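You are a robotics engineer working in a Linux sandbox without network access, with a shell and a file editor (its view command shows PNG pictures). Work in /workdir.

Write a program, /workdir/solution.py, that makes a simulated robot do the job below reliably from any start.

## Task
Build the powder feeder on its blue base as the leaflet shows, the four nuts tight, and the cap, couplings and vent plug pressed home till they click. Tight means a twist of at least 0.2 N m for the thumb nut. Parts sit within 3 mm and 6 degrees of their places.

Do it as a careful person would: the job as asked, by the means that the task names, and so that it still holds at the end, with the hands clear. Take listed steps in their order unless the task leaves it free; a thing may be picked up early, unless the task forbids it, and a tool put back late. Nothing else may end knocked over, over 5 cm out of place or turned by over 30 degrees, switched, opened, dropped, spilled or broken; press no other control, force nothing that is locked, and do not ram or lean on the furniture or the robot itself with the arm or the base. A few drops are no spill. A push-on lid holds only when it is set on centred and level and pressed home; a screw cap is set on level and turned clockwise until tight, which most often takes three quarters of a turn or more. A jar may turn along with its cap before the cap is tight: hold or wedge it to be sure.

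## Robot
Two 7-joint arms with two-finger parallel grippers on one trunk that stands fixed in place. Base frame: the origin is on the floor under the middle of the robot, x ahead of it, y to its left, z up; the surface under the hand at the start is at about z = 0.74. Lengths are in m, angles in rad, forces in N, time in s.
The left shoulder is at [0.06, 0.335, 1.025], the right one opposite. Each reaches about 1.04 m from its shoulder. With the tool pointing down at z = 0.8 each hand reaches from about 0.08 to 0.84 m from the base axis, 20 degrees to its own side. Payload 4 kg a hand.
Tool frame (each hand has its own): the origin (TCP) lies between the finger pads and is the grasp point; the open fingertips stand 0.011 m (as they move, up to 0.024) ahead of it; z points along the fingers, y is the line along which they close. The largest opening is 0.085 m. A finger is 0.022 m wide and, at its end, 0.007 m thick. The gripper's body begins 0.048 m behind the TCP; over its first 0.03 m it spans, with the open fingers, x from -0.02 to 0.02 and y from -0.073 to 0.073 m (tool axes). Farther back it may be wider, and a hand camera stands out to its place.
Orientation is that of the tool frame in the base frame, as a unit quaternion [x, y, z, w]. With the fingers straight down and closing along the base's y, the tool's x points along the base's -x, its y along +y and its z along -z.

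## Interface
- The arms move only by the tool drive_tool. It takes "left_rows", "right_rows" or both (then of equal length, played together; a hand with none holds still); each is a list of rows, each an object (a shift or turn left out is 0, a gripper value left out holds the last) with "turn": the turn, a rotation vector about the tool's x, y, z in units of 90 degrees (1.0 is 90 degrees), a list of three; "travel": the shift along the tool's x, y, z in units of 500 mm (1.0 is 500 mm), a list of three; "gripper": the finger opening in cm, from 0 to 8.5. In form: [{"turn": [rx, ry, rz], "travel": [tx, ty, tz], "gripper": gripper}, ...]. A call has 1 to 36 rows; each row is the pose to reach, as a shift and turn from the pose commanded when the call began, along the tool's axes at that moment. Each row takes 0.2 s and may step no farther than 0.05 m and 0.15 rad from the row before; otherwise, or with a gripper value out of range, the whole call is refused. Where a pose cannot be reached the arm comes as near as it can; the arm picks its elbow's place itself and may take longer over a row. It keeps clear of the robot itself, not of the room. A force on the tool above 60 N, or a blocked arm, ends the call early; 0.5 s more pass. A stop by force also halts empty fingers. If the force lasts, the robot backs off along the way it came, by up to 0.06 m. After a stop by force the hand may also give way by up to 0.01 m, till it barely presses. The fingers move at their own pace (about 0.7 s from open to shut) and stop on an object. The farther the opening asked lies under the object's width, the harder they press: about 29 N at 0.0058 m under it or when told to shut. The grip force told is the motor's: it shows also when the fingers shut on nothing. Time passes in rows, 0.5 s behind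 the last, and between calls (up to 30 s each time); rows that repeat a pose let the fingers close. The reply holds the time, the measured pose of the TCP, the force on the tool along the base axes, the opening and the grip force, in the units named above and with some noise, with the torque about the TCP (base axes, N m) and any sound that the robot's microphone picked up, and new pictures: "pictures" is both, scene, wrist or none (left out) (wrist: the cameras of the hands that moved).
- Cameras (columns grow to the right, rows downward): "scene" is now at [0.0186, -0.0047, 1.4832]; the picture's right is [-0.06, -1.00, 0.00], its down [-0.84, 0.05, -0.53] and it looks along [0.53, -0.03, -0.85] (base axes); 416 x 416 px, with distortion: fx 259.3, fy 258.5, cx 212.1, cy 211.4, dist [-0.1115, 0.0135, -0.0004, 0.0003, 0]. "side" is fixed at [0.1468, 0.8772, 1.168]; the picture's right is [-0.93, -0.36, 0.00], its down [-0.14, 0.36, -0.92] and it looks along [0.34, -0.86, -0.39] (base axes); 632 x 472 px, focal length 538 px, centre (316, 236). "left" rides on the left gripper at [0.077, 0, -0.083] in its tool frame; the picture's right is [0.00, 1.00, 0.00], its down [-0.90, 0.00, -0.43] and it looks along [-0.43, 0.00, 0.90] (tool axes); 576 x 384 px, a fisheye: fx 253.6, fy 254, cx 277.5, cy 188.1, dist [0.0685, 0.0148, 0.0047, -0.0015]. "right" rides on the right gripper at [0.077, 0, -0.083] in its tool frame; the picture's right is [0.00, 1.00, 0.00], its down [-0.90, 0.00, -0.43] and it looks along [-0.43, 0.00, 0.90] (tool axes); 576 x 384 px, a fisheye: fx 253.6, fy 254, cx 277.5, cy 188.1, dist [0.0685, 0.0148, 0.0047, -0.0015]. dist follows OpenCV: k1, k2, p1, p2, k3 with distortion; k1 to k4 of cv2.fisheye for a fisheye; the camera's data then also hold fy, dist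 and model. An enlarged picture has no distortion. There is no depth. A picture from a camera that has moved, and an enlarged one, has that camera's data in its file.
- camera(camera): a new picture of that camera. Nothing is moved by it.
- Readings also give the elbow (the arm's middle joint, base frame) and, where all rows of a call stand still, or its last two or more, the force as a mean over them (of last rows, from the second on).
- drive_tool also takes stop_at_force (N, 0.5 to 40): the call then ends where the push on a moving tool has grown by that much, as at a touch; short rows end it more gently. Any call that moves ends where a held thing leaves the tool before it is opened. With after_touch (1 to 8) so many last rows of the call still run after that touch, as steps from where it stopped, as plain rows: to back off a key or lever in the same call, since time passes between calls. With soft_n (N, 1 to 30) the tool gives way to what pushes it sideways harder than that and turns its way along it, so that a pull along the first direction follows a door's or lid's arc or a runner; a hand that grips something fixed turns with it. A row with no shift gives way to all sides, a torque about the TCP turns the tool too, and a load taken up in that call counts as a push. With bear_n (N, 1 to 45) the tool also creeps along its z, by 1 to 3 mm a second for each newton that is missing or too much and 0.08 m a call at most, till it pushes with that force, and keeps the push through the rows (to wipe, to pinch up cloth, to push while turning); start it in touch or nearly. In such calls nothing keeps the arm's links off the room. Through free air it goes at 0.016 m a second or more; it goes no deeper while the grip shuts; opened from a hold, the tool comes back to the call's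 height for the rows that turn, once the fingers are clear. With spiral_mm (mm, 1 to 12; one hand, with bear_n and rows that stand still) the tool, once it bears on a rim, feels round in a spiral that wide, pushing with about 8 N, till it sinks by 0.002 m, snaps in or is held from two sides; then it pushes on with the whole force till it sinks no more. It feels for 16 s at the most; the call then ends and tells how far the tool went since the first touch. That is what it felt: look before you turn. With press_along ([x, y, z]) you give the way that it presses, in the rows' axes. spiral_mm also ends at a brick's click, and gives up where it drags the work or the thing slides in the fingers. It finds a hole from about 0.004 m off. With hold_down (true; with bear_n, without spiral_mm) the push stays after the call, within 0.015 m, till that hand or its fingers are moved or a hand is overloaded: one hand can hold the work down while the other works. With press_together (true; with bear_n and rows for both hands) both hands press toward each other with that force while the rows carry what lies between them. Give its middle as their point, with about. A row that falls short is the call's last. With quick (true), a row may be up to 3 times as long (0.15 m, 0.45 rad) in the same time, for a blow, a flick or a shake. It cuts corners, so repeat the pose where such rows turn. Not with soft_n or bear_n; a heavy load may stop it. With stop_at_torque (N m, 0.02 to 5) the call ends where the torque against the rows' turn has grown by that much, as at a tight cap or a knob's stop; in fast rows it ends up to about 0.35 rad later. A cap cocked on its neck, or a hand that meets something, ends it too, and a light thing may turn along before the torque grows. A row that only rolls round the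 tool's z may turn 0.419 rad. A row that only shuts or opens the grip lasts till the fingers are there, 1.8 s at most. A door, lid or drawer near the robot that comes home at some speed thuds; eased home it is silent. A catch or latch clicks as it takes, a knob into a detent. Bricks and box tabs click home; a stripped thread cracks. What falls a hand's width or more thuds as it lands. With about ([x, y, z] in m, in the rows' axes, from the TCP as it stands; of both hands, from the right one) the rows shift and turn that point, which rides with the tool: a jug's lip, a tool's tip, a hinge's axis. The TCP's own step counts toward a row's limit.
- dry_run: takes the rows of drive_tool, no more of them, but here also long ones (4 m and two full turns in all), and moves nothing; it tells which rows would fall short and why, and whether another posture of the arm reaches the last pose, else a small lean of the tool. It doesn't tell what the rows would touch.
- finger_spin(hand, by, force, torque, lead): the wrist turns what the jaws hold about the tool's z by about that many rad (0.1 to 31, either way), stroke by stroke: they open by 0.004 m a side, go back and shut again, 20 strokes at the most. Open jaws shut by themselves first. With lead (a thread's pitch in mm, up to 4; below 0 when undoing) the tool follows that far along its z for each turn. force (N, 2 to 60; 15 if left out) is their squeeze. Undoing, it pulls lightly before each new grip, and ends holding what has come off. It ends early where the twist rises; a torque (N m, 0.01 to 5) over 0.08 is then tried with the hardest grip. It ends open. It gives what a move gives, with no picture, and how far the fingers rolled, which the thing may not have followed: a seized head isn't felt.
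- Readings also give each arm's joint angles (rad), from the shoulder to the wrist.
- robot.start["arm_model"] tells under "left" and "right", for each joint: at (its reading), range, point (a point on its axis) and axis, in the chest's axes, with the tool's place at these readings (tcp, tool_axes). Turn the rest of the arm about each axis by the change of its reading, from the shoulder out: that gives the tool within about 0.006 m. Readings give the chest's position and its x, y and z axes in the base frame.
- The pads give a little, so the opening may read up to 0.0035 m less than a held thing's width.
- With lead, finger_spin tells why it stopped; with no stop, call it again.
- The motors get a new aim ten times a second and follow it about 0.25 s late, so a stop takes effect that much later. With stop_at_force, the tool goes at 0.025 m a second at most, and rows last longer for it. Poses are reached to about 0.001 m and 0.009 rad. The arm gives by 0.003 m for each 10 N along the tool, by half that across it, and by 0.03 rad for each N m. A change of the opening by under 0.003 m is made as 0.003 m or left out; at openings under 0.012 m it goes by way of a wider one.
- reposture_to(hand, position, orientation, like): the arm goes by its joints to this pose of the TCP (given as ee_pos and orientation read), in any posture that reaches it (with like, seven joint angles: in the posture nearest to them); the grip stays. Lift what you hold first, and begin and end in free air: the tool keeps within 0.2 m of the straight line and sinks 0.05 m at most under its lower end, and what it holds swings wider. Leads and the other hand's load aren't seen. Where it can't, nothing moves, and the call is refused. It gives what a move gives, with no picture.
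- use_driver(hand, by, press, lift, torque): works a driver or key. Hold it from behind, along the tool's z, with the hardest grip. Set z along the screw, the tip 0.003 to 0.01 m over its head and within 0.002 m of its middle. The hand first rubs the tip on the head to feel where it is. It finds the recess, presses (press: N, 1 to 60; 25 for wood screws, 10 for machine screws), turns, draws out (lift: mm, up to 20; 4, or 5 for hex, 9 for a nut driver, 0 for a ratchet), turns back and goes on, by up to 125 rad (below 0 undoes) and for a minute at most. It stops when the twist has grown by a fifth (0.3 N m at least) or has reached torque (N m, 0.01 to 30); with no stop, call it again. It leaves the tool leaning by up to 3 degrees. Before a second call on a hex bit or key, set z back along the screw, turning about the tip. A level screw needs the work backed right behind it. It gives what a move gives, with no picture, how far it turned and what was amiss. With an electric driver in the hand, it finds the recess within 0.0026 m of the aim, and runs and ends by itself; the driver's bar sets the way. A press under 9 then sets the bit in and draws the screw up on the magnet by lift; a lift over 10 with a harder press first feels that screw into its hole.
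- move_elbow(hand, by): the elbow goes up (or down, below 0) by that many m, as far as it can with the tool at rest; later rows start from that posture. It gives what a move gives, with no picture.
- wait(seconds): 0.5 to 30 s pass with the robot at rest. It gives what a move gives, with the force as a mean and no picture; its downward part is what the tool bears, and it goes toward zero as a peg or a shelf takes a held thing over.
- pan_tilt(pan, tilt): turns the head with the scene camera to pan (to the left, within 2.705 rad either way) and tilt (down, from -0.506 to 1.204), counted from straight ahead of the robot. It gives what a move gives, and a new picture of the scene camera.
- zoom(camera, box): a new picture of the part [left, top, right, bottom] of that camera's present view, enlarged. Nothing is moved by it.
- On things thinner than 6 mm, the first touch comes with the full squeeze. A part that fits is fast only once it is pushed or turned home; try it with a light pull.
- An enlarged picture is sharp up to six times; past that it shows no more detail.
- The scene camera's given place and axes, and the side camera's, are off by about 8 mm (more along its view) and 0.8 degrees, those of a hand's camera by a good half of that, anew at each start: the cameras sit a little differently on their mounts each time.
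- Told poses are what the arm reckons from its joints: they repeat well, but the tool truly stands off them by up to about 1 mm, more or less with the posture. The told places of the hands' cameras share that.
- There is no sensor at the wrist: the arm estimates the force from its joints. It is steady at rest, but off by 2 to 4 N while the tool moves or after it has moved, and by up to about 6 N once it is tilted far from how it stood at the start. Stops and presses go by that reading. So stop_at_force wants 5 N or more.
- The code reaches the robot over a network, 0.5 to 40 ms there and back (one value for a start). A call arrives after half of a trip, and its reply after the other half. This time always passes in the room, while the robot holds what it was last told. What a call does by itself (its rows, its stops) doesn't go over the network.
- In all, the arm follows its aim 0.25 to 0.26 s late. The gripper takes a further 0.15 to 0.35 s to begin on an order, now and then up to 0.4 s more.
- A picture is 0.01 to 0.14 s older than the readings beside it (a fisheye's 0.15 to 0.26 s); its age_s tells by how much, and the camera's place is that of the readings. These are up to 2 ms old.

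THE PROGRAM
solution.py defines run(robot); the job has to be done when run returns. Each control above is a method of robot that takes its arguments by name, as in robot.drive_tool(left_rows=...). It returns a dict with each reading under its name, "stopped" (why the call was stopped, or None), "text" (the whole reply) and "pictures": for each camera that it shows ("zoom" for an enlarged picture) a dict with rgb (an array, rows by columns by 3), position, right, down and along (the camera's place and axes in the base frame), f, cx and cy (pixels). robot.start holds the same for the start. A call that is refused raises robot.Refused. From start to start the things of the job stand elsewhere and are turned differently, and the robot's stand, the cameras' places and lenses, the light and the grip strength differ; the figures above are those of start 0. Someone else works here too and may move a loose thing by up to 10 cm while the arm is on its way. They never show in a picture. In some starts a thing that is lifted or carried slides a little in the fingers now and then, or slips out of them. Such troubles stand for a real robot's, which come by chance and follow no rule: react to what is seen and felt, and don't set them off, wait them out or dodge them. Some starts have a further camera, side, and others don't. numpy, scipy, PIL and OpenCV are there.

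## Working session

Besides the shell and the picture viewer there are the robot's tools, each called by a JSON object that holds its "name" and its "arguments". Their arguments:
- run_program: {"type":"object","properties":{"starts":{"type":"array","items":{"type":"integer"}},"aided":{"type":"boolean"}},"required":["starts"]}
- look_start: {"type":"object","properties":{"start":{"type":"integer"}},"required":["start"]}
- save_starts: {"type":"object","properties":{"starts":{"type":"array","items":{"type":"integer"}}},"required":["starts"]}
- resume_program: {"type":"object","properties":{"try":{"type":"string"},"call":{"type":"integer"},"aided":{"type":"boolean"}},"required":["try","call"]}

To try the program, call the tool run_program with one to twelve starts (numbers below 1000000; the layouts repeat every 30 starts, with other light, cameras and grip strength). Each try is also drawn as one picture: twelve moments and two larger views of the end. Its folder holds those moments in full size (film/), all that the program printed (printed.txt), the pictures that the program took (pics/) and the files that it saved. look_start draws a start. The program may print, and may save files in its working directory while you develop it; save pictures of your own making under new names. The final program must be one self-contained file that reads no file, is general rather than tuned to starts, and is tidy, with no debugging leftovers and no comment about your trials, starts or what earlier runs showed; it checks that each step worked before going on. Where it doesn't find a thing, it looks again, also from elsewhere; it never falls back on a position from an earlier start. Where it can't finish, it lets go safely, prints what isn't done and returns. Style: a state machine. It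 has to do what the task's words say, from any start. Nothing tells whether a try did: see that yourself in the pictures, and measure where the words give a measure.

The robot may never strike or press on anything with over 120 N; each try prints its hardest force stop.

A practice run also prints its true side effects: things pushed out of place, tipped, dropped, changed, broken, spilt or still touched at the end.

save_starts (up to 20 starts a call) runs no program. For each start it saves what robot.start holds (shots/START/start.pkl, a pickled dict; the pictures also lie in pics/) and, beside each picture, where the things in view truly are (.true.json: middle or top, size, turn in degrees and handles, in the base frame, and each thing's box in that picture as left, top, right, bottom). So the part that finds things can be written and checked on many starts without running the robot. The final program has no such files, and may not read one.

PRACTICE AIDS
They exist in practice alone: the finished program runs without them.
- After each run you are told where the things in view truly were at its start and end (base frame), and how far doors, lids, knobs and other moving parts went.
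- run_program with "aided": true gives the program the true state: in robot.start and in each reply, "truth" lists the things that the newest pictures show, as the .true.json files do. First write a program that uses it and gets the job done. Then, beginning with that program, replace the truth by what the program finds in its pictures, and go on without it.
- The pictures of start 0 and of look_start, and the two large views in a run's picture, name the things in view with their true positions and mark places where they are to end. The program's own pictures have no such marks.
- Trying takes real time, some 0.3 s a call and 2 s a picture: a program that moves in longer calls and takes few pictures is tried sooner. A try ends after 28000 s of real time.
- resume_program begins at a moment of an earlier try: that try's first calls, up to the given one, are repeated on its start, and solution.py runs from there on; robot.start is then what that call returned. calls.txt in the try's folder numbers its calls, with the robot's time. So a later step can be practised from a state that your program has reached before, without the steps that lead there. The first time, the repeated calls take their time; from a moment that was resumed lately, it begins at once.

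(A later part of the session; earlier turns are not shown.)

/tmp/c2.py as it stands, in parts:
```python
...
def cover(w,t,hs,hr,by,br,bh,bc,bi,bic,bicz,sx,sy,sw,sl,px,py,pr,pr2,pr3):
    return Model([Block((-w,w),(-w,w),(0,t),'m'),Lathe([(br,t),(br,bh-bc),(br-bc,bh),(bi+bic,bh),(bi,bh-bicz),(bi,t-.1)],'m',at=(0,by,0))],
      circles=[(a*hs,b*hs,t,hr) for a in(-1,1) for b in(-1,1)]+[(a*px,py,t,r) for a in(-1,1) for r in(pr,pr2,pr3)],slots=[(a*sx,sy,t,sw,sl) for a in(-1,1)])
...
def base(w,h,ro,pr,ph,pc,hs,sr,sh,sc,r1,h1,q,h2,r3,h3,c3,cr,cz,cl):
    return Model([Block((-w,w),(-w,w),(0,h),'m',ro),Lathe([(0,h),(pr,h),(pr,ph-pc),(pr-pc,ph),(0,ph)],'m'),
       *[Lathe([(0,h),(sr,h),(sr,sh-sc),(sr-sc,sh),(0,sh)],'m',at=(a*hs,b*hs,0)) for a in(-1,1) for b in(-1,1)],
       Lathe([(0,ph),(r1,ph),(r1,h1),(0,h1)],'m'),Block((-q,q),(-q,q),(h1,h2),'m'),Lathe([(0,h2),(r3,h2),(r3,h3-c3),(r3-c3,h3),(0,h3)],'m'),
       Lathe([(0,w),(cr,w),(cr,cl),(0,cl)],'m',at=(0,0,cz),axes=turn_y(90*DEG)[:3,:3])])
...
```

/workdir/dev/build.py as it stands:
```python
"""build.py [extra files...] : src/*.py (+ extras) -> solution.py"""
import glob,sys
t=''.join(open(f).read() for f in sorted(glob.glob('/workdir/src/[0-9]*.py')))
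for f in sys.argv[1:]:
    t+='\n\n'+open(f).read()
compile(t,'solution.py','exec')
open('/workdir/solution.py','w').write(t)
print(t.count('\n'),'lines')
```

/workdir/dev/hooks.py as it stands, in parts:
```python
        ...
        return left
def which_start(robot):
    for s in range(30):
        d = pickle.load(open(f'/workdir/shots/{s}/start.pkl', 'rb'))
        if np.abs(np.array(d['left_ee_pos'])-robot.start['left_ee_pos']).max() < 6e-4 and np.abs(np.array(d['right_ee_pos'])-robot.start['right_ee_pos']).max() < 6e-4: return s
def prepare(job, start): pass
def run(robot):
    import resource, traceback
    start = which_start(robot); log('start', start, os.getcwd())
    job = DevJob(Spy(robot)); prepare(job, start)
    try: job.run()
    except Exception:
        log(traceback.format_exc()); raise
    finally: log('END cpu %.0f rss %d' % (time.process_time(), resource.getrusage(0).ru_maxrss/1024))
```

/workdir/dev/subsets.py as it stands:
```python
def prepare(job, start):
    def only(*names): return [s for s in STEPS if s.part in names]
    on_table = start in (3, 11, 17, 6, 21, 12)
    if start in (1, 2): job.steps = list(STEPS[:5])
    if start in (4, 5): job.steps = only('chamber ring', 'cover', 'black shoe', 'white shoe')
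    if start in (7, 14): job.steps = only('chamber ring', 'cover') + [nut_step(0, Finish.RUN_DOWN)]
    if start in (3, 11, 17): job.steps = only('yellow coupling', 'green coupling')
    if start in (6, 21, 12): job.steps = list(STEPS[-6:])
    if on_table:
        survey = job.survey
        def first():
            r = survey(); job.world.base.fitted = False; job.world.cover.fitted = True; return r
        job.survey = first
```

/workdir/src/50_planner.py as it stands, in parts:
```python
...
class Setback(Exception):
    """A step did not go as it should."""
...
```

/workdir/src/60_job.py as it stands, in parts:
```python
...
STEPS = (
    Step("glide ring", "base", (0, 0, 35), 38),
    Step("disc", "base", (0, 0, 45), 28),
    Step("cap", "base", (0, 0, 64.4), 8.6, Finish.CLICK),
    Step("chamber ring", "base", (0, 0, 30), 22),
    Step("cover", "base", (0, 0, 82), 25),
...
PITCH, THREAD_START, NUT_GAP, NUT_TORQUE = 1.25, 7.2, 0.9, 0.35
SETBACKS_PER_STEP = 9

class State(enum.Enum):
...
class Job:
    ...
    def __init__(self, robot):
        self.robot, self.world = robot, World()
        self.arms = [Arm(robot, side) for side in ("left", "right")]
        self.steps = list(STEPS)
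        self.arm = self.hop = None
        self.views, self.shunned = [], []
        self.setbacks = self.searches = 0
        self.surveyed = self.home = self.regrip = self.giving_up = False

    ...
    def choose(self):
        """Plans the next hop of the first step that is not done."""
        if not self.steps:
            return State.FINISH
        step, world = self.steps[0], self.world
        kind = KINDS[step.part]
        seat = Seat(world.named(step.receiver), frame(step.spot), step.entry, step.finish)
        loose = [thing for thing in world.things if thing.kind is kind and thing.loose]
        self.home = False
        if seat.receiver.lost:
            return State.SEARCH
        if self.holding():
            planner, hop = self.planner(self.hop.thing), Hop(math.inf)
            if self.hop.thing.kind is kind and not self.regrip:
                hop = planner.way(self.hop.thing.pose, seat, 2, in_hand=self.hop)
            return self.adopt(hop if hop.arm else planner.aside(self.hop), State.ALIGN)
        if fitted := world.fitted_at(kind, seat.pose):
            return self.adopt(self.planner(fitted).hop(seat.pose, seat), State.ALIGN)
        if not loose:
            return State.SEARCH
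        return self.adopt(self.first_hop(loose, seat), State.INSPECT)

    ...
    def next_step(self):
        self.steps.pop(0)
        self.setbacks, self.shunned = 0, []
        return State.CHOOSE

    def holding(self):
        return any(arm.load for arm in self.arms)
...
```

```bash
cd /workdir && kill 3973 5540; timeout 100 python -u dev/t_plan.py v 11 2>&1 | head -30 | cut -c1-150
```

```text
== 11
  glide ring      l SET          c0.3 hc0.1 w44 | d516 t-10 s0.00 room 24 | d644 t-10 s0.00 room 17
  disc            r SET          c0.5 hc0.0 w27 | d603 t10 s0.31 room 25 | d497 t10 s0.24 room 11
  cap             l CLICK        c0.5 hc0.0 w18 | d604 t0 s0.00 room 17 | d604 t0 s0.00 room 8
  chamber ring    l SET          c2.0 hc0.0 w5 | d527 t0 s0.03 room 25 | d624 t0 s0.00 room 16
  cover           r SET          c0.5 hc0.0 w40 | d538 t-10 s0.00 room 25 | d479 t-10 s0.35 room 25
  nut             l RUN_DOWN     c0.2 hc0.0 w28 | d570 t0 s0.15 room 25 | d684 t0 s0.32 room 12
  nut             l SCREW        c0.1 hc0.0 w28 | d490 t0 s0.29 room 12 | d537 t0 s0.00 room 12
  nut             r PARK         c3.0 hc0.1 w28 | d354 t-18 s0.29 room 12 | d646 t-18 s0.03 room 25
  nut             r SCREW        c0.0 hc0.0 w28 | d648 t0 s0.00 room 25 | d592 t0 s0.00 room 12
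  yellow coupling r PARK         c0.4 hc0.2 w16 | d406 t-30 s0.19 room 25 | d552 t-30 s0.00 room 15
  nut             r SCREW        c3.1 hc0.0 w28 | d322 t0 s0.92 room 25 | d459 t0 s0.04 room 12
  nut             r SCREW        c0.0 hc0.0 w28 | d559 t0 s0.04 room 12 | d559 t0 s0.00 room 12
  nut             r SCREW        c0.0 hc0.0 w28 | d592 t0 s1.32 room 12 | d592 t0 s0.00 room 12
  nut             r SCREW        c0.0 hc0.0 w28 | d459 t0 s1.34 room 12 | d459 t0 s0.04 room 12
  nut             r SCREW        c0.0 hc0.0 w28 | d498 t0 s0.00 room 12 | d498 t0 s0.00 room 12
  black shoe      r SET          c0.5 hc0.0 w22 | d517 t0 s0.03 room 25 | d540 t0 s0.00 room 8
  white shoe      r SET          c0.5 hc0.0 w22 | d580 t0 s0.00 room 25 | d517 t0 s0.00 room 8
  yellow coupling l PARK    rack c6.0 hc0.6 w16 | d616 t-37 s0.36 room 8 | d667 t53 s0.18 room 25
  yellow coupling r CLICK        c1.2 hc0.0 w16 | d479 t-10 s0.00 room 25 | d566 t-10 s0.07 room 6
  green coupling  r PARK    rack c7.4 hc0.6 w16 | d655 t-37 s0.22 room 25 | d527 t53 s0.83 room 25
  green coupling  r CLICK        c1.0 hc0.0 w16 | d481 t-10 s0.00 room 25 | d589 t-10 s0.00 room 6
  funnel          r SET          c0.2 hc0.0 w58 | d358 t-10 s0.32 room 25 | d559 t-10 s0.00 room 25
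  stirrer         l SET          c0.1 hc0.0 w12 | d510 t0 s0.00 room 25 | d612 t0 s0.00 room 25
  sight tube      l SET          c0.2 hc0.0 w50 | d374 t-10 s0.29 room 25 | d666 t-10 s0.07 room 25
  sieve           r SET          c0.1 hc0.0 w52 | d595 t0 s0.00 room 17 | d535 t0 s0.00 room 25
  lid             r SET          c0.0 hc0.0 w56 | d663 t0 s0.03 room 25 | d539 t0 s0.00 room 25
  vent plug       l PARK    rack c4.8 hc0.7 w18 | d544 t-30 s0.30 room 25 | d661 t60 s0.34 room 15
  vent plug       r CLICK        c0.2 hc0.0 w18 | d479 t-10 s0.00 room 25 | d595 t-10 s0.00 room 25
The feeder is built.
```

```bash
cd /workdir && python - <<'E'
def sub(path, old, new, count=1):
    t=open(path).read()
    assert old in t, (path, old)
    open(path,'w').write(t.replace(old,new,count))
J='src/60_job.py'
sub(J,'SETBACKS_PER_STEP = 9','SETBACKS_PER_STEP, ROUNDS_PER_STEP = 9, 30')
sub(J,'''        self.setbacks = self.searches = 0
        self.surveyed = self.home = self.regrip = self.giving_up = False''','''        self.setbacks = self.rounds = self.searches = 0
        self.surveyed = self.home = self.regrip = False''')
sub(J,'''        self.home = False
        if seat.receiver.lost:''','''        self.home, self.rounds = False, self.rounds + 1
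        if self.rounds > ROUNDS_PER_STEP:
            raise Setback(f"the {kind.name} gets no nearer to its seat")
        if seat.receiver.lost:''')
sub(J,'self.setbacks, self.shunned = 0, []\n        return State.CHOOSE\n\n    def holding','self.setbacks, self.rounds, self.shunned = 0, 0, []\n        return State.CHOOSE\n\n    def holding')
t=open('dev/hooks.py').read()
a=t.index('def which_start'); b=t.index('def prepare')
t=t[:a]+"def which_start(robot):\n    return int(os.getcwd().split('start')[-1])\n"+t[b:]
open('dev/hooks.py','w').write(t)
open('dev/subsets.py','w').write('''def prepare(job, start):
    if start in (36, 51, 42, 33):
        job.steps = list(STEPS[-6:])
        survey = job.survey
        def first():
            r = survey(); job.world.base.fitted = False; job.world.cover.fitted = True; return r
        job.survey = first
''')
E
python dev/build.py dev/spy.py dev/hooks.py dev/subsets.py; cat /tmp/p2.txt | tail -12 | cut -c1-120; ps aux | grep -c '[t]_plan'
```

```text
2481 lines
  green coupling  r PARK    rack c6.6 hc0.4 w16 | d584 t-30 s0.00 room 20 | d624 t60 s0.75 room 25
The feeder is built.
   hops 27 cpu 76 sim 747
== 20
  yellow coupling r PARK         c13.5 hc2.3 w31 | d599 t-0 s0.00 room 4 | d453 t-0 s0.45 room 25
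  green coupling  l PARK    rack c6.7 hc0.2 w16 | d640 t-25 s0.69 room 25 | d673 t65 s0.50 room 25
  vent plug       r PARK         c9.5 hc2.0 w22 | d503 t-10 s0.18 room 24 | d508 t-10 s0.00 room 14
The feeder is built.
   hops 28 cpu 127 sim 749
== 21
The feeder is built.
   hops 26 cpu 42 sim 699
1
```

{"name": "run_program", "arguments": {"starts": [31,32,34,35,37,38,44,41,36,51,42,33], "aided": true}}

```text
start 31: the program ran to its end; ended at 1878 s after 960 calls; force stops 0; side effects: none; picture: runs/019_start31/film.png
truly, at the start (base frame, m): feeder drive base middle [0.595, 0.018, 0.793], turned -90.0 degrees; glide ring middle [0.603, 0.366, 0.745], turned -93.0 degrees; metering disc middle [0.448, 0.374, 0.749], turned 72.0 degrees; chamber ring middle [0.664, 0.237, 0.766], turned 83.0 degrees; chamber cover middle [0.467, 0.225, 0.756], turned -92.0 degrees; white spreader shoe middle [0.498, -0.354, 0.767], turned -150.0 degrees; black suction shoe middle [0.413, -0.235, 0.767], turned -164.0 degrees; hopper funnel middle [0.726, -0.002, 0.768], turned 11.0 degrees; stirrer cone middle [0.475, -0.019, 0.776], turned 80.0 degrees; sight tube middle [0.679, 0.394, 0.768], turned 46.0 degrees; powder sieve middle [0.852, -0.252, 0.75], turned 51.0 degrees; hopper lid middle [0.495, -0.273, 0.75], turned 168.0 degrees; red hub cap middle [0.485, -0.184, 0.747], turned -43.0 degrees; thumb nut middle [0.504, -0.116, 0.747], turned 130.0 degrees; thumb nut middle [0.46, 0.057, 0.747], turned 74.0 degrees; thumb nut middle [0.391, -0.132, 0.747], turned -120.0 degrees
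truly, at the end (base frame, m): feeder drive base middle [0.595, 0.018, 0.793], turned -90.0 degrees; glide ring middle [0.595, 0.035, 0.78], turned -93.0 degrees; metering disc middle [0.596, 0.036, 0.794], turned 0.0 degrees; chamber ring middle [0.596, 0.036, 0.796], turned 83.0 degrees; chamber cover middle [0.596, 0.035, 0.838], turned -90.0 degrees; white spreader shoe middle [0.592, 0.072, 0.819], turned -90.0 degrees; black suction shoe middle [0.592, -0.001, 0.819], turned -90.0 degrees; hopper funnel middle [0.626, 0.036, 0.863], turned 41.0 degrees; stirrer cone middle [0.626, 0.036, 0.878], turned 95.0 degrees; sight tube middle [0.626, 0.036, 0.909], turned 16.0 degrees; powder sieve middle [0.626, 0.036, 0.937], turned 126.0 degrees; hopper lid middle [0.626, 0.037, 0.949], turned 76.0 degrees; red hub cap middle [0.596, 0.036, 0.812], turned -12.0 degrees; thumb nut middle [0.542, 0.09, 0.839], turned 133.0 degrees; thumb nut middle [0.649, -0.019, 0.839], turned -83.0 degrees; thumb nut middle [0.65, 0.089, 0.839], turned -126.0 degrees
Setback in align: the rack is not seen well
Setback in align: the rack is not seen well
The feeder is built.

start 32: the program ran to its end; ended at 1854 s after 931 calls; force stops 0; side effects: none; picture: runs/019_start32/film.png
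truly, at the start (base frame, m): feeder drive base middle [0.535, 0.082, 0.793], turned -90.0 degrees; glide ring middle [0.493, 0.401, 0.745], turned 1.0 degrees; metering disc middle [0.642, 0.545, 0.749], turned -139.0 degrees; chamber ring middle [0.611, 0.284, 0.766], turned -118.0 degrees; chamber cover middle [0.433, 0.269, 0.756], turned 96.0 degrees; white spreader shoe middle [0.729, -0.248, 0.767], turned -45.0 degrees; black suction shoe middle [0.497, -0.079, 0.767], turned -39.0 degrees; hopper funnel middle [0.831, -0.049, 0.768], turned 54.0 degrees; stirrer cone middle [0.484, -0.192, 0.776], turned -87.0 degrees; sight tube middle [0.42, 0.558, 0.768], turned 126.0 degrees; powder sieve middle [0.37, -0.202, 0.75], turned 8.0 degrees; hopper lid middle [0.401, -0.096, 0.75], turned 34.0 degrees; red hub cap middle [0.669, 0.111, 0.747], turned 146.0 degrees; thumb nut middle [0.42, 0.13, 0.747], turned -104.0 degrees; thumb nut middle [0.378, 0.079, 0.747], turned 171.0 degrees; thumb nut middle [0.499, -0.361, 0.747], turned 116.0 degrees
truly, at the end (base frame, m): feeder drive base middle [0.535, 0.082, 0.793], turned -90.0 degrees; glide ring middle [0.535, 0.1, 0.78], turned 16.0 degrees; metering disc middle [0.535, 0.1, 0.794], turned -180.0 degrees; chamber ring middle [0.535, 0.1, 0.796], turned -132.0 degrees; chamber cover middle [0.535, 0.1, 0.838], turned -90.0 degrees; white spreader shoe middle [0.531, 0.136, 0.819], turned -90.0 degrees; black suction shoe middle [0.532, 0.063, 0.819], turned 91.0 degrees; hopper funnel middle [0.565, 0.099, 0.863], turned 128.0 degrees; stirrer cone middle [0.565, 0.099, 0.878], turned -165.0 degrees; sight tube middle [0.566, 0.099, 0.909], turned 79.0 degrees; powder sieve middle [0.567, 0.099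, 0.937], turned 50.0 degrees; hopper lid middle [0.567, 0.1, 0.949], turned 61.0 degrees; red hub cap middle [0.535, 0.1, 0.812], turned 146.0 degrees; thumb nut middle [0.589, 0.154, 0.839], turned -170.0 degrees; thumb nut middle [0.589, 0.046, 0.839], turned 92.0 degrees; thumb nut middle [0.481, 0.046, 0.839], turned 137.0 degrees
Setback in inspect: the chamber ring is not where it was
The feeder is built.

start 34: the program ran to its end; ended at 1990 s after 1024 calls; force stops 0; side effects: none; picture: runs/019_start34/film.png
truly, at the start (base frame, m): feeder drive base middle [0.559, 0.129, 0.793], turned 101.0 degrees; glide ring middle [0.588, 0.518, 0.745], turned 113.0 degrees; metering disc middle [0.464, 0.558, 0.749], turned -26.0 degrees; chamber ring middle [0.678, 0.348, 0.766], turned -58.0 degrees; chamber cover middle [0.47, 0.341, 0.756], turned 121.0 degrees; white spreader shoe middle [0.538, -0.081, 0.767], turned -71.0 degrees; black suction shoe middle [0.578, -0.046, 0.753], turned 10.0 degrees; hopper funnel middle [0.735, -0.015, 0.768], turned 107.0 degrees; stirrer cone middle [0.413, 0.046, 0.776], turned -152.0 degrees; sight tube middle [0.722, 0.505, 0.768], turned 67.0 degrees; powder sieve middle [0.74, 0.082, 0.75], turned 148.0 degrees; hopper lid middle [0.486, -0.176, 0.75], turned -26.0 degrees; red hub cap middle [0.733, 0.234, 0.747], turned 71.0 degrees; thumb nut middle [0.557, -0.279, 0.747], turned 130.0 degrees; thumb nut middle [0.495, -0.292, 0.747], turned -66.0 degrees; thumb nut middle [0.436, 0.1, 0.747], turned 142.0 degrees
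truly, at the end (base frame, m): feeder drive base middle [0.559, 0.128, 0.793], turned 101.0 degrees; glide ring middle [0.562, 0.111, 0.78], turned 50.0 degrees; metering disc middle [0.563, 0.111, 0.794], turned -78.0 degrees; chamber ring middle [0.563, 0.11, 0.796], turned -107.0 degrees; chamber cover middle [0.562, 0.11, 0.838], turned 101.0 degrees; white spreader shoe middle [0.573, 0.076, 0.819], turned -79.0 degrees; black suction shoe middle [0.559, 0.147, 0.819], turned -81.0 degrees; hopper funnel middle [0.532, 0.105, 0.863], turned 43.0 degrees; stirrer cone middle [0.532, 0.105, 0.878], turned -126.0 degrees; sight tube middle [0.532, 0.104, 0.909], turned 33.0 degrees; powder sieve middle [0.531, 0.104, 0.937], turned 144.0 degrees; hopper lid middle [0.531, 0.104, 0.949], turned 0.0 degrees; red hub cap middle [0.562, 0.111, 0.812], turned 67.0 degrees; thumb nut middle [0.499, 0.153, 0.839], turned 100.0 degrees; thumb nut middle [0.605, 0.174, 0.839], turned -63.0 degrees; thumb nut middle [0.626, 0.068, 0.839], turned -99.0 degrees
Setback in insert: the vent plug stays 8 mm above its seat
The feeder is built.

start 35: the program ran to its end; ended at 2133 s after 950 calls; force stops 0; side effects: feeder lid on the floor; feeder vent on the floor; picture: runs/019_start35/film.png
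truly, at the start (base frame, m): feeder drive base middle [0.61, 0.095, 0.793], turned -92.0 degrees; glide ring middle [0.656, 0.447, 0.745], turned 111.0 degrees; metering disc middle [0.491, 0.541, 0.749], turned 81.0 degrees; chamber ring middle [0.706, 0.303, 0.766], turned 94.0 degrees; chamber cover middle [0.546, 0.289, 0.756], turned 177.0 degrees; white spreader shoe middle [0.738, 0.055, 0.767], turned 11.0 degrees; black suction shoe middle [0.485, -0.161, 0.767], turned -176.0 degrees; hopper funnel middle [0.785, -0.133, 0.768], turned 178.0 degrees; stirrer cone middle [0.772, 0.157, 0.776], turned -47.0 degrees; sight tube middle [0.687, 0.623, 0.768], turned 163.0 degrees; powder sieve middle [0.864, -0.277, 0.75], turned -32.0 degrees; hopper lid middle [0.625, -0.284, 0.75], turned -126.0 degrees; red hub cap middle [0.455, -0.081, 0.747], turned 58.0 degrees; thumb nut middle [0.489, 0.032, 0.747], turned 87.0 degrees; thumb nut middle [0.57, -0.083, 0.747], turned 159.0 degrees; thumb nut middle [0.491, 0.184, 0.747], turned -21.0 degrees
truly, at the end (base frame, m): feeder drive base middle [0.61, 0.095, 0.793], turned -92.0 degrees; glide ring middle [0.611, 0.113, 0.78], turned 94.0 degrees; metering disc middle [0.611, 0.113, 0.794], turned 88.0 degrees; chamber ring middle [0.61, 0.113, 0.796], turned 77.0 degrees; chamber cover middle [0.611, 0.113, 0.838], turned -92.0 degrees; white spreader shoe middle [0.609, 0.149, 0.819], turned 89.0 degrees; black suction shoe middle [0.606, 0.077, 0.819], turned -93.0 degrees; hopper funnel middle [0.641, 0.112, 0.863], turned -168.0 degrees; stirrer cone middle [0.642, 0.112, 0.878], turned -61.0 degrees; sight tube middle [0.641, 0.102, 0.91], turned 141.0 degrees; powder sieve middle [0.579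, -0.06, 0.75], turned 34.0 degrees; hopper lid middle [0.819, -5.497, 0.028], turned -86.0 degrees; red hub cap middle [0.611, 0.113, 0.812], turned 87.0 degrees; thumb nut middle [0.663, 0.057, 0.839], turned 0.0 degrees; thumb nut middle [0.559, 0.169, 0.839], turned 169.0 degrees; thumb nut middle [0.667, 0.165, 0.839], turned 28.0 degrees
Setback in insert: the white shoe stays 31 mm above its seat
Setback in inspect: the vent plug is not where it was
Setback in inspect: the vent plug is not where it was
Setback in inspect: the vent plug is not where it was
Setback in inspect: the vent plug is not where it was
Setback in choose: there is no grip for the part
Setback in choose: there is no grip for the part
Setback in choose: there is no grip for the part
Setback in choose: there is no grip for the part
Setback in choose: there is no grip for the part
Not done: vent plug

start 37: the program ran to its end; ended at 1994 s after 995 calls; force stops 0; side effects: none; picture: runs/019_start37/film.png
truly, at the start (base frame, m): feeder drive base middle [0.455, -0.042, 0.793], turned -1.0 degrees; glide ring middle [0.359, 0.439, 0.745], turned 150.0 degrees; metering disc middle [0.365, 0.345, 0.749], turned -90.0 degrees; chamber ring middle [0.558, 0.213, 0.766], turned -31.0 degrees; chamber cover middle [0.344, 0.213, 0.756], turned -89.0 degrees; white spreader shoe middle [0.445, -0.162, 0.767], turned -109.0 degrees; black suction shoe middle [0.449, -0.267, 0.767], turned -141.0 degrees; hopper funnel middle [0.68, -0.138, 0.768], turned -132.0 degrees; stirrer cone middle [0.586, -0.118, 0.776], turned -109.0 degrees; sight tube middle [0.536, 0.377, 0.768], turned 93.0 degrees; powder sieve middle [0.675, -0.395, 0.75], turned -32.0 degrees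; hopper lid middle [0.377, -0.215, 0.75], turned -105.0 degrees; red hub cap middle [0.308, -0.3, 0.747], turned -118.0 degrees; thumb nut middle [0.376, 0.11, 0.747], turned -90.0 degrees; thumb nut middle [0.462, -0.436, 0.747], turned -23.0 degrees; thumb nut middle [0.29, -0.194, 0.747], turned 75.0 degrees
truly, at the end (base frame, m): feeder drive base middle [0.456, -0.042, 0.793], turned -1.0 degrees; glide ring middle [0.438, -0.041, 0.78], turned 59.0 degrees; metering disc middle [0.438, -0.042, 0.794], turned 179.0 degrees; chamber ring middle [0.438, -0.042, 0.796], turned -77.0 degrees; chamber cover middle [0.438, -0.042, 0.838], turned -2.0 degrees; white spreader shoe middle [0.401, -0.045, 0.819], turned -2.0 degrees; black suction shoe middle [0.474, -0.046, 0.819], turned 179.0 degrees; hopper funnel middle [0.438, -0.011, 0.863], turned -104.0 degrees; stirrer cone middle [0.438, -0.011, 0.878], turned -81.0 degrees; sight tube middle [0.439, -0.011, 0.909], turned 43.0 degrees; powder sieve middle [0.439, -0.011, 0.937], turned 27.0 degrees; hopper lid middle [0.439, -0.011, 0.949], turned -61.0 degrees; red hub cap middle [0.438, -0.042, 0.812], turned -90.0 degrees; thumb nut middle [0.493, 0.011, 0.839], turned 172.0 degrees; thumb nut middle [0.385, 0.014, 0.839], turned -31.0 degrees; thumb nut middle [0.382, -0.094, 0.839], turned 89.0 degrees
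Setback in align: the yellow coupling slipped out of the fingers
Setback in pick: the sight tube slipped out of the fingers
The feeder is built.

start 38: the program ran to its end; ended at 1110 s after 877 calls; force stops 0; side effects: none; picture: runs/019_start38/film.png
truly, at the start (base frame, m): feeder drive base middle [0.585, -0.068, 0.793], turned -90.0 degrees; glide ring middle [0.386, 0.293, 0.745], turned -49.0 degrees; metering disc middle [0.52, 0.348, 0.749], turned 114.0 degrees; chamber ring middle [0.674, 0.138, 0.766], turned -63.0 degrees; chamber cover middle [0.476, 0.138, 0.756], turned 22.0 degrees; white spreader shoe middle [0.534, -0.26, 0.767], turned -77.0 degrees; black suction shoe middle [0.397, -0.507, 0.767], turned 21.0 degrees; hopper funnel middle [0.727, -0.069, 0.768], turned -38.0 degrees; stirrer cone middle [0.403, -0.339, 0.776], turned -3.0 degrees; sight tube middle [0.637, 0.331, 0.768], turned -11.0 degrees; powder sieve middle [0.682, -0.513, 0.75], turned 29.0 degrees; hopper lid middle [0.811, -0.339, 0.75], turned 4.0 degrees; red hub cap middle [0.424, -0.244, 0.747], turned 127.0 degrees; thumb nut middle [0.452, 0.013, 0.747], turned -132.0 degrees; thumb nut middle [0.424, -0.179, 0.747], turned 152.0 degrees; thumb nut middle [0.42, -0.123, 0.747], turned 56.0 degrees
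truly, at the end (base frame, m): feeder drive base middle [0.58, -0.071, 0.793], turned -90.0 degrees; glide ring middle [0.581, -0.053, 0.78], turned -46.0 degrees; metering disc middle [0.52, 0.348, 0.749], turned 114.0 degrees; chamber ring middle [0.661, 0.18, 0.766], turned -65.0 degrees; chamber cover middle [0.476, 0.138, 0.756], turned 22.0 degrees; white spreader shoe middle [0.534, -0.26, 0.767], turned -77.0 degrees; black suction shoe middle [0.397, -0.507, 0.767], turned 21.0 degrees; hopper funnel middle [0.677, -0.234, 0.773], turned -39.0 degrees; stirrer cone middle [0.403, -0.339, 0.776], turned -3.0 degrees; sight tube middle [0.637, 0.331, 0.768], turned -11.0 degrees; powder sieve middle [0.682, -0.513, 0.75], turned 29.0 degrees; hopper lid middle [0.811, -0.339, 0.75], turned 4.0 degrees; red hub cap middle [0.424, -0.244, 0.747], turned 127.0 degrees; thumb nut middle [0.452, 0.013, 0.747], turned -132.0 degrees; thumb nut middle [0.424, -0.179, 0.747], turned 152.0 degrees; thumb nut middle [0.42, -0.123, 0.747], turned 56.0 degrees
Setback in insert: the glide ring slipped out of the fingers
Setback in search: not found: glide ring
Setback in inspect: the glide ring is not where it was
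Setback in inspect: the glide ring is not where it was
Setback in inspect: the glide ring is not where it was
Setback in inspect: the glide ring is not where it was
Setback in choose: the glide ring gets no nearer to its seat
Setback in choose: the glide ring gets no nearer to its seat
Setback in choose: the glide ring gets no nearer to its seat
Not done: glide ring, disc, cap, chamber ring, cover, nut, black shoe, white shoe, yellow coupling, green coupling, funnel, stirrer, sight tube, sieve, lid, vent plug

start 44: the program ran to its end; ended at 1847 s after 896 calls; force stops 0; side effects: none; picture: runs/019_start44/film.png
truly, at the start (base frame, m): feeder drive base middle [0.643, 0.094, 0.793], turned 96.0 degrees; glide ring middle [0.779, 0.444, 0.745], turned 168.0 degrees; metering disc middle [0.583, 0.49, 0.749], turned 28.0 degrees; chamber ring middle [0.663, 0.279, 0.766], turned -95.0 degrees; chamber cover middle [0.477, 0.298, 0.756], turned 175.0 degrees; white spreader shoe middle [0.82, -0.187, 0.767], turned 76.0 degrees; black suction shoe middle [0.59, -0.058, 0.767], turned -28.0 degrees; hopper funnel middle [0.801, -0.096, 0.768], turned -110.0 degrees; stirrer cone middle [0.643, -0.325, 0.776], turned 5.0 degrees; sight tube middle [0.688, 0.446, 0.768], turned 94.0 degrees; powder sieve middle [0.483, 0.09, 0.75], turned -138.0 degrees; hopper lid middle [0.582, -0.159, 0.75], turned 88.0 degrees; red hub cap middle [0.489, 0.022, 0.747], turned 166.0 degrees; thumb nut middle [0.497, -0.239, 0.747], turned -45.0 degrees; thumb nut middle [0.466, -0.05, 0.747], turned -61.0 degrees; thumb nut middle [0.503, -0.334, 0.747], turned -171.0 degrees
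truly, at the end (base frame, m): feeder drive base middle [0.643, 0.094, 0.793], turned 96.0 degrees; glide ring middle [0.645, 0.076, 0.78], turned 174.0 degrees; metering disc middle [0.644, 0.076, 0.794], turned 6.0 degrees; chamber ring middle [0.645, 0.076, 0.796], turned -88.0 degrees; chamber cover middle [0.645, 0.076, 0.838], turned 96.0 degrees; white spreader shoe middle [0.652, 0.041, 0.819], turned 95.0 degrees; black suction shoe middle [0.645, 0.112, 0.819], turned 97.0 degrees; hopper funnel middle [0.615, 0.072, 0.863], turned -73.0 degrees; stirrer cone middle [0.615, 0.072, 0.878], turned -3.0 degrees; sight tube middle [0.615, 0.072, 0.909], turned 54.0 degrees; powder sieve middle [0.615, 0.072, 0.937], turned -132.0 degrees; hopper lid middle [0.616, 0.072, 0.949], turned 94.0 degrees; red hub cap middle [0.644, 0.076, 0.812], turned -158.0 degrees; thumb nut middle [0.693, 0.135, 0.839], turned -34.0 degrees; thumb nut middle [0.704, 0.028, 0.839], turned -27.0 degrees; thumb nut middle [0.596, 0.017, 0.839], turned 176.0 degrees
The feeder is built.

start 41: the program ran to its end; ended at 2253 s after 1187 calls; force stops 0; side effects: feeder vent on the floor; picture: runs/019_start41/film.png
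truly, at the start (base frame, m): feeder drive base middle [0.484, -0.057, 0.793], turned 101.0 degrees; glide ring middle [0.52, 0.344, 0.745], turned -74.0 degrees; metering disc middle [0.293, 0.259, 0.749], turned 32.0 degrees; chamber ring middle [0.544, 0.19, 0.766], turned -80.0 degrees; chamber cover middle [0.293, 0.073, 0.756], turned -92.0 degrees; white spreader shoe middle [0.628, -0.334, 0.767], turned -77.0 degrees; black suction shoe middle [0.544, -0.476, 0.767], turned -117.0 degrees; hopper funnel middle [0.31, -0.483, 0.768], turned -179.0 degrees; stirrer cone middle [0.262, -0.12, 0.776], turned 133.0 degrees; sight tube middle [0.364, 0.402, 0.768], turned -51.0 degrees; powder sieve middle [0.631, -0.196, 0.75], turned 167.0 degrees; hopper lid middle [0.715, -0.357, 0.75], turned 53.0 degrees; red hub cap middle [0.603, 0.077, 0.747], turned -89.0 degrees; thumb nut middle [0.303, -0.385, 0.747], turned -13.0 degrees; thumb nut middle [0.373, -0.33, 0.747], turned 143.0 degrees; thumb nut middle [0.335, -0.067, 0.747], turned 118.0 degrees
truly, at the end (base frame, m): feeder drive base middle [0.484, -0.057, 0.793], turned 101.0 degrees; glide ring middle [0.487, -0.075, 0.78], turned -139.0 degrees; metering disc middle [0.488, -0.075, 0.794], turned 11.0 degrees; chamber ring middle [0.488, -0.075, 0.796], turned -116.0 degrees; chamber cover middle [0.488, -0.075, 0.838], turned 100.0 degrees; white spreader shoe middle [0.498, -0.11, 0.819], turned -79.0 degrees; black suction shoe middle [0.485, -0.039, 0.819], turned -81.0 degrees; hopper funnel middle [0.458, -0.081, 0.863], turned -124.0 degrees; stirrer cone middle [0.458, -0.081, 0.878], turned 173.0 degrees; sight tube middle [0.458, -0.081, 0.909], turned -101.0 degrees; powder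 sieve middle [0.458, -0.081, 0.937], turned 176.0 degrees; hopper lid middle [0.459, -0.081, 0.949], turned 93.0 degrees; red hub cap middle [0.488, -0.075, 0.812], turned -108.0 degrees; thumb nut middle [0.531, -0.012, 0.839], turned 92.0 degrees; thumb nut middle [0.444, -0.138, 0.839], turned 117.0 degrees; thumb nut middle [0.425, -0.032, 0.839], turned 103.0 degrees
Setback in pick: the vent plug has moved
Setback in inspect: the vent plug is not where it was
Setback in inspect: the vent plug is not where it was
Setback in search: not found: vent plug
Setback in inspect: the vent plug is not where it was
Setback in pick: the fingers did not close on the vent plug
Setback in pick: the vent plug has moved
Setback in pick: the vent plug has moved
Setback in pick: the vent plug has moved
Not done: vent plug

start 36: the program ran to its end; ended at 356 s after 287 calls; force stops 0; side effects: none; picture: runs/019_start36/film.png
truly, at the start (base frame, m): feeder drive base middle [0.554, -0.07, 0.793], turned -91.0 degrees; glide ring middle [0.573, 0.306, 0.745], turned -168.0 degrees; metering disc middle [0.445, 0.353, 0.749], turned -73.0 degrees; chamber ring middle [0.672, 0.149, 0.766], turned -99.0 degrees; chamber cover middle [0.452, 0.126, 0.756], turned 102.0 degrees; white spreader shoe middle [0.756, -0.229, 0.767], turned 172.0 degrees; black suction shoe middle [0.41, -0.472, 0.767], turned -20.0 degrees; hopper funnel middle [0.567, -0.211, 0.768], turned 4.0 degrees; stirrer cone middle [0.495, -0.199, 0.776], turned -49.0 degrees; sight tube middle [0.675, 0.325, 0.768], turned -117.0 degrees; powder sieve middle [0.498, -0.347, 0.75], turned -130.0 degrees; hopper lid middle [0.643, -0.539, 0.75], turned -42.0 degrees; red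 hub cap middle [0.529, -0.281, 0.747], turned -108.0 degrees; thumb nut middle [0.417, -0.162, 0.747], turned -49.0 degrees; thumb nut middle [0.556, -0.486, 0.747], turned 9.0 degrees; thumb nut middle [0.699, -0.095, 0.747], turned 62.0 degrees
truly, at the end (base frame, m): feeder drive base middle [0.554, -0.07, 0.793], turned -91.0 degrees; glide ring middle [0.573, 0.306, 0.745], turned -168.0 degrees; metering disc middle [0.445, 0.353, 0.749], turned -73.0 degrees; chamber ring middle [0.672, 0.149, 0.766], turned -99.0 degrees; chamber cover middle [0.452, 0.126, 0.756], turned 102.0 degrees; white spreader shoe middle [0.756, -0.229, 0.767], turned 172.0 degrees; black suction shoe middle [0.41, -0.472, 0.767], turned -20.0 degrees; hopper funnel middle [0.423, 0.12, 0.781], turned 31.0 degrees; stirrer cone middle [0.423, 0.12, 0.796], turned -23.0 degrees; sight tube middle [0.424, 0.12, 0.827], turned -154.0 degrees; powder sieve middle [0.424, 0.12, 0.855], turned -102.0 degrees; hopper lid middle [0.425, 0.12, 0.867], turned 35.0 degrees; red hub cap middle [0.529, -0.281, 0.747], turned -108.0 degrees; thumb nut middle [0.417, -0.162, 0.747], turned -49.0 degrees; thumb nut middle [0.556, -0.486, 0.747], turned 9.0 degrees; thumb nut middle [0.699, -0.095, 0.747], turned 62.0 degrees
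The feeder is built.

start 51: the program ran to its end; ended at 429 s after 341 calls; force stops 0; side effects: none; picture: runs/019_start51/film.png
truly, at the start (base frame, m): feeder drive base middle [0.635, -0.01, 0.793], turned -92.0 degrees; glide ring middle [0.726, 0.446, 0.745], turned -63.0 degrees; metering disc middle [0.493, 0.346, 0.749], turned -173.0 degrees; chamber ring middle [0.75, 0.18, 0.766], turned 3.0 degrees; chamber cover middle [0.508, 0.184, 0.756], turned -76.0 degrees; white spreader shoe middle [0.601, -0.168, 0.767], turned 10.0 degrees; black suction shoe middle [0.765, -0.025, 0.767], turned -168.0 degrees; hopper funnel middle [0.7, -0.422, 0.761], turned -157.0 degrees; stirrer cone middle [0.589, -0.317, 0.776], turned 26.0 degrees; sight tube middle [0.696, 0.303, 0.768], turned -145.0 degrees; powder sieve middle [0.921, -0.363, 0.75], turned -56.0 degrees; hopper lid middle [0.619, -0.485, 0.75], turned 179.0 degrees; red hub cap middle [0.505, -0.124, 0.747], turned -127.0 degrees; thumb nut middle [0.51, -0.19, 0.747], turned 104.0 degrees; thumb nut middle [0.528, -0.339, 0.747], turned -58.0 degrees; thumb nut middle [0.449, -0.261, 0.747], turned 75.0 degrees
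truly, at the end (base frame, m): feeder drive base middle [0.635, -0.01, 0.793], turned -92.0 degrees; glide ring middle [0.726, 0.446, 0.745], turned -63.0 degrees; metering disc middle [0.493, 0.346, 0.749], turned -173.0 degrees; chamber ring middle [0.75, 0.18, 0.766], turned 3.0 degrees; chamber cover middle [0.508, 0.184, 0.756], turned -76.0 degrees; white spreader shoe middle [0.601, -0.168, 0.767], turned 10.0 degrees; black suction shoe middle [0.765, -0.025, 0.767], turned -168.0 degrees; hopper funnel middle [0.538, 0.191, 0.781], turned 59.0 degrees; stirrer cone middle [0.538, 0.191, 0.796], turned -5.0 degrees; sight tube middle [0.538, 0.191, 0.827], turned -161.0 degrees; powder sieve middle [0.585, -0.247, 0.75], turned 34.0 degrees; hopper lid middle [0.619, -0.485, 0.75], turned 179.0 degrees; red hub cap middle [0.505, -0.124, 0.747], turned -127.0 degrees; thumb nut middle [0.51, -0.19, 0.747], turned 104.0 degrees; thumb nut middle [0.528, -0.339, 0.747], turned -58.0 degrees; thumb nut middle [0.449, -0.261, 0.747], turned 75.0 degrees
Setback in align: the sight tube is not seen well
Setback in align: the sight tube is not seen well
Setback in align: the sight tube is not seen well
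Setback in align: the sight tube is not seen well
Setback in align: the sight tube is not seen well
Setback in align: the sight tube is not seen well
Setback in align: the sight tube is not seen well
Setback in align: the sight tube is not seen well
Setback in align: the sight tube is not seen well
Not done: sieve, lid, vent plug

start 42: the program ran to its end; ended at 492 s after 391 calls; force stops 0; side effects: none; picture: runs/019_start42/film.png
truly, at the start (base frame, m): feeder drive base middle [0.402, 0.16, 0.793], turned 24.0 degrees; glide ring middle [0.426, 0.56, 0.745], turned -106.0 degrees; metering disc middle [0.319, 0.631, 0.749], turned 105.0 degrees; chamber ring middle [0.532, 0.37, 0.766], turned -176.0 degrees; chamber cover middle [0.315, 0.355, 0.756], turned 4.0 degrees; white spreader shoe middle [0.678, 0.086, 0.767], turned -107.0 degrees; black suction shoe middle [0.358, -0.277, 0.767], turned -175.0 degrees; hopper funnel middle [0.527, -0.034, 0.773], turned -90.0 degrees; stirrer cone middle [0.284, -0.142, 0.776], turned 54.0 degrees; sight tube middle [0.233, 0.481, 0.768], turned -170.0 degrees; powder sieve middle [0.323, -0.058, 0.75], turned -13.0 degrees; hopper lid middle [0.697, -0.044, 0.75], turned -133.0 degrees; red hub cap middle [0.286, -0.258, 0.747], turned -87.0 degrees; thumb nut middle [0.551, 0.185, 0.747], turned 90.0 degrees; thumb nut middle [0.244, 0.226, 0.747], turned 81.0 degrees; thumb nut middle [0.39, -0.043, 0.747], turned 32.0 degrees
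truly, at the end (base frame, m): feeder drive base middle [0.402, 0.16, 0.793], turned 24.0 degrees; glide ring middle [0.426, 0.56, 0.745], turned -106.0 degrees; metering disc middle [0.319, 0.631, 0.749], turned 105.0 degrees; chamber ring middle [0.532, 0.37, 0.766], turned -176.0 degrees; chamber cover middle [0.315, 0.355, 0.756], turned 4.0 degrees; white spreader shoe middle [0.678, 0.086, 0.767], turned -107.0 degrees; black suction shoe middle [0.358, -0.277, 0.767], turned -175.0 degrees; hopper funnel middle [0.313, 0.385, 0.781], turned 4.0 degrees; stirrer cone middle [0.313, 0.385, 0.796], turned 73.0 degrees; sight tube middle [0.314, 0.385, 0.827], turned 119.0 degrees; powder sieve middle [0.314, 0.385, 0.855], turned 66.0 degrees; hopper lid middle [0.315, 0.385, 0.868], turned 20.0 degrees; red hub cap middle [0.286, -0.258, 0.747], turned -87.0 degrees; thumb nut middle [0.551, 0.185, 0.747], turned 90.0 degrees; thumb nut middle [0.244, 0.226, 0.747], turned 81.0 degrees; thumb nut middle [0.39, -0.043, 0.747], turned 32.0 degrees
The feeder is built.

start 33: the program ran to its end; ended at 380 s after 303 calls; force stops 0; side effects: none; picture: runs/019_start33/film.png
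truly, at the start (base frame, m): feeder drive base middle [0.575, -0.072, 0.793], turned -90.0 degrees; glide ring middle [0.687, 0.388, 0.745], turned 40.0 degrees; metering disc middle [0.454, 0.299, 0.749], turned 32.0 degrees; chamber ring middle [0.66, 0.191, 0.766], turned -100.0 degrees; chamber cover middle [0.493, 0.129, 0.756], turned -84.0 degrees; white spreader shoe middle [0.797, -0.095, 0.767], turned 115.0 degrees; black suction shoe middle [0.582, -0.31, 0.767], turned -40.0 degrees; hopper funnel middle [0.42, -0.042, 0.768], turned 174.0 degrees; stirrer cone middle [0.505, -0.285, 0.776], turned 66.0 degrees; sight tube middle [0.71, -0.005, 0.768], turned -2.0 degrees; powder sieve middle [0.436, -0.384, 0.75], turned -119.0 degrees; hopper lid middle [0.552, -0.375, 0.75], turned -91.0 degrees; red hub cap middle [0.381, -0.144, 0.747], turned 138.0 degrees; thumb nut middle [0.525, -0.219, 0.747], turned 87.0 degrees; thumb nut middle [0.747, -0.114, 0.747], turned 172.0 degrees; thumb nut middle [0.514, -0.472, 0.747], turned 5.0 degrees
truly, at the end (base frame, m): feeder drive base middle [0.575, -0.072, 0.793], turned -90.0 degrees; glide ring middle [0.687, 0.388, 0.745], turned 40.0 degrees; metering disc middle [0.454, 0.299, 0.749], turned 32.0 degrees; chamber ring middle [0.66, 0.191, 0.766], turned -100.0 degrees; chamber cover middle [0.493, 0.129, 0.756], turned -84.0 degrees; white spreader shoe middle [0.797, -0.095, 0.767], turned 115.0 degrees; black suction shoe middle [0.582, -0.31, 0.767], turned -40.0 degrees; hopper funnel middle [0.523, 0.132, 0.781], turned -165.0 degrees; stirrer cone middle [0.523, 0.132, 0.796], turned 86.0 degrees; sight tube middle [0.524, 0.132, 0.827], turned 19.0 degrees; powder sieve middle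 [0.524, 0.133, 0.855], turned 7.0 degrees; hopper lid middle [0.524, 0.133, 0.868], turned -70.0 degrees; red hub cap middle [0.381, -0.144, 0.747], turned 138.0 degrees; thumb nut middle [0.525, -0.219, 0.747], turned 87.0 degrees; thumb nut middle [0.747, -0.114, 0.747], turned 172.0 degrees; thumb nut middle [0.514, -0.472, 0.747], turned 5.0 degrees
The feeder is built.
```

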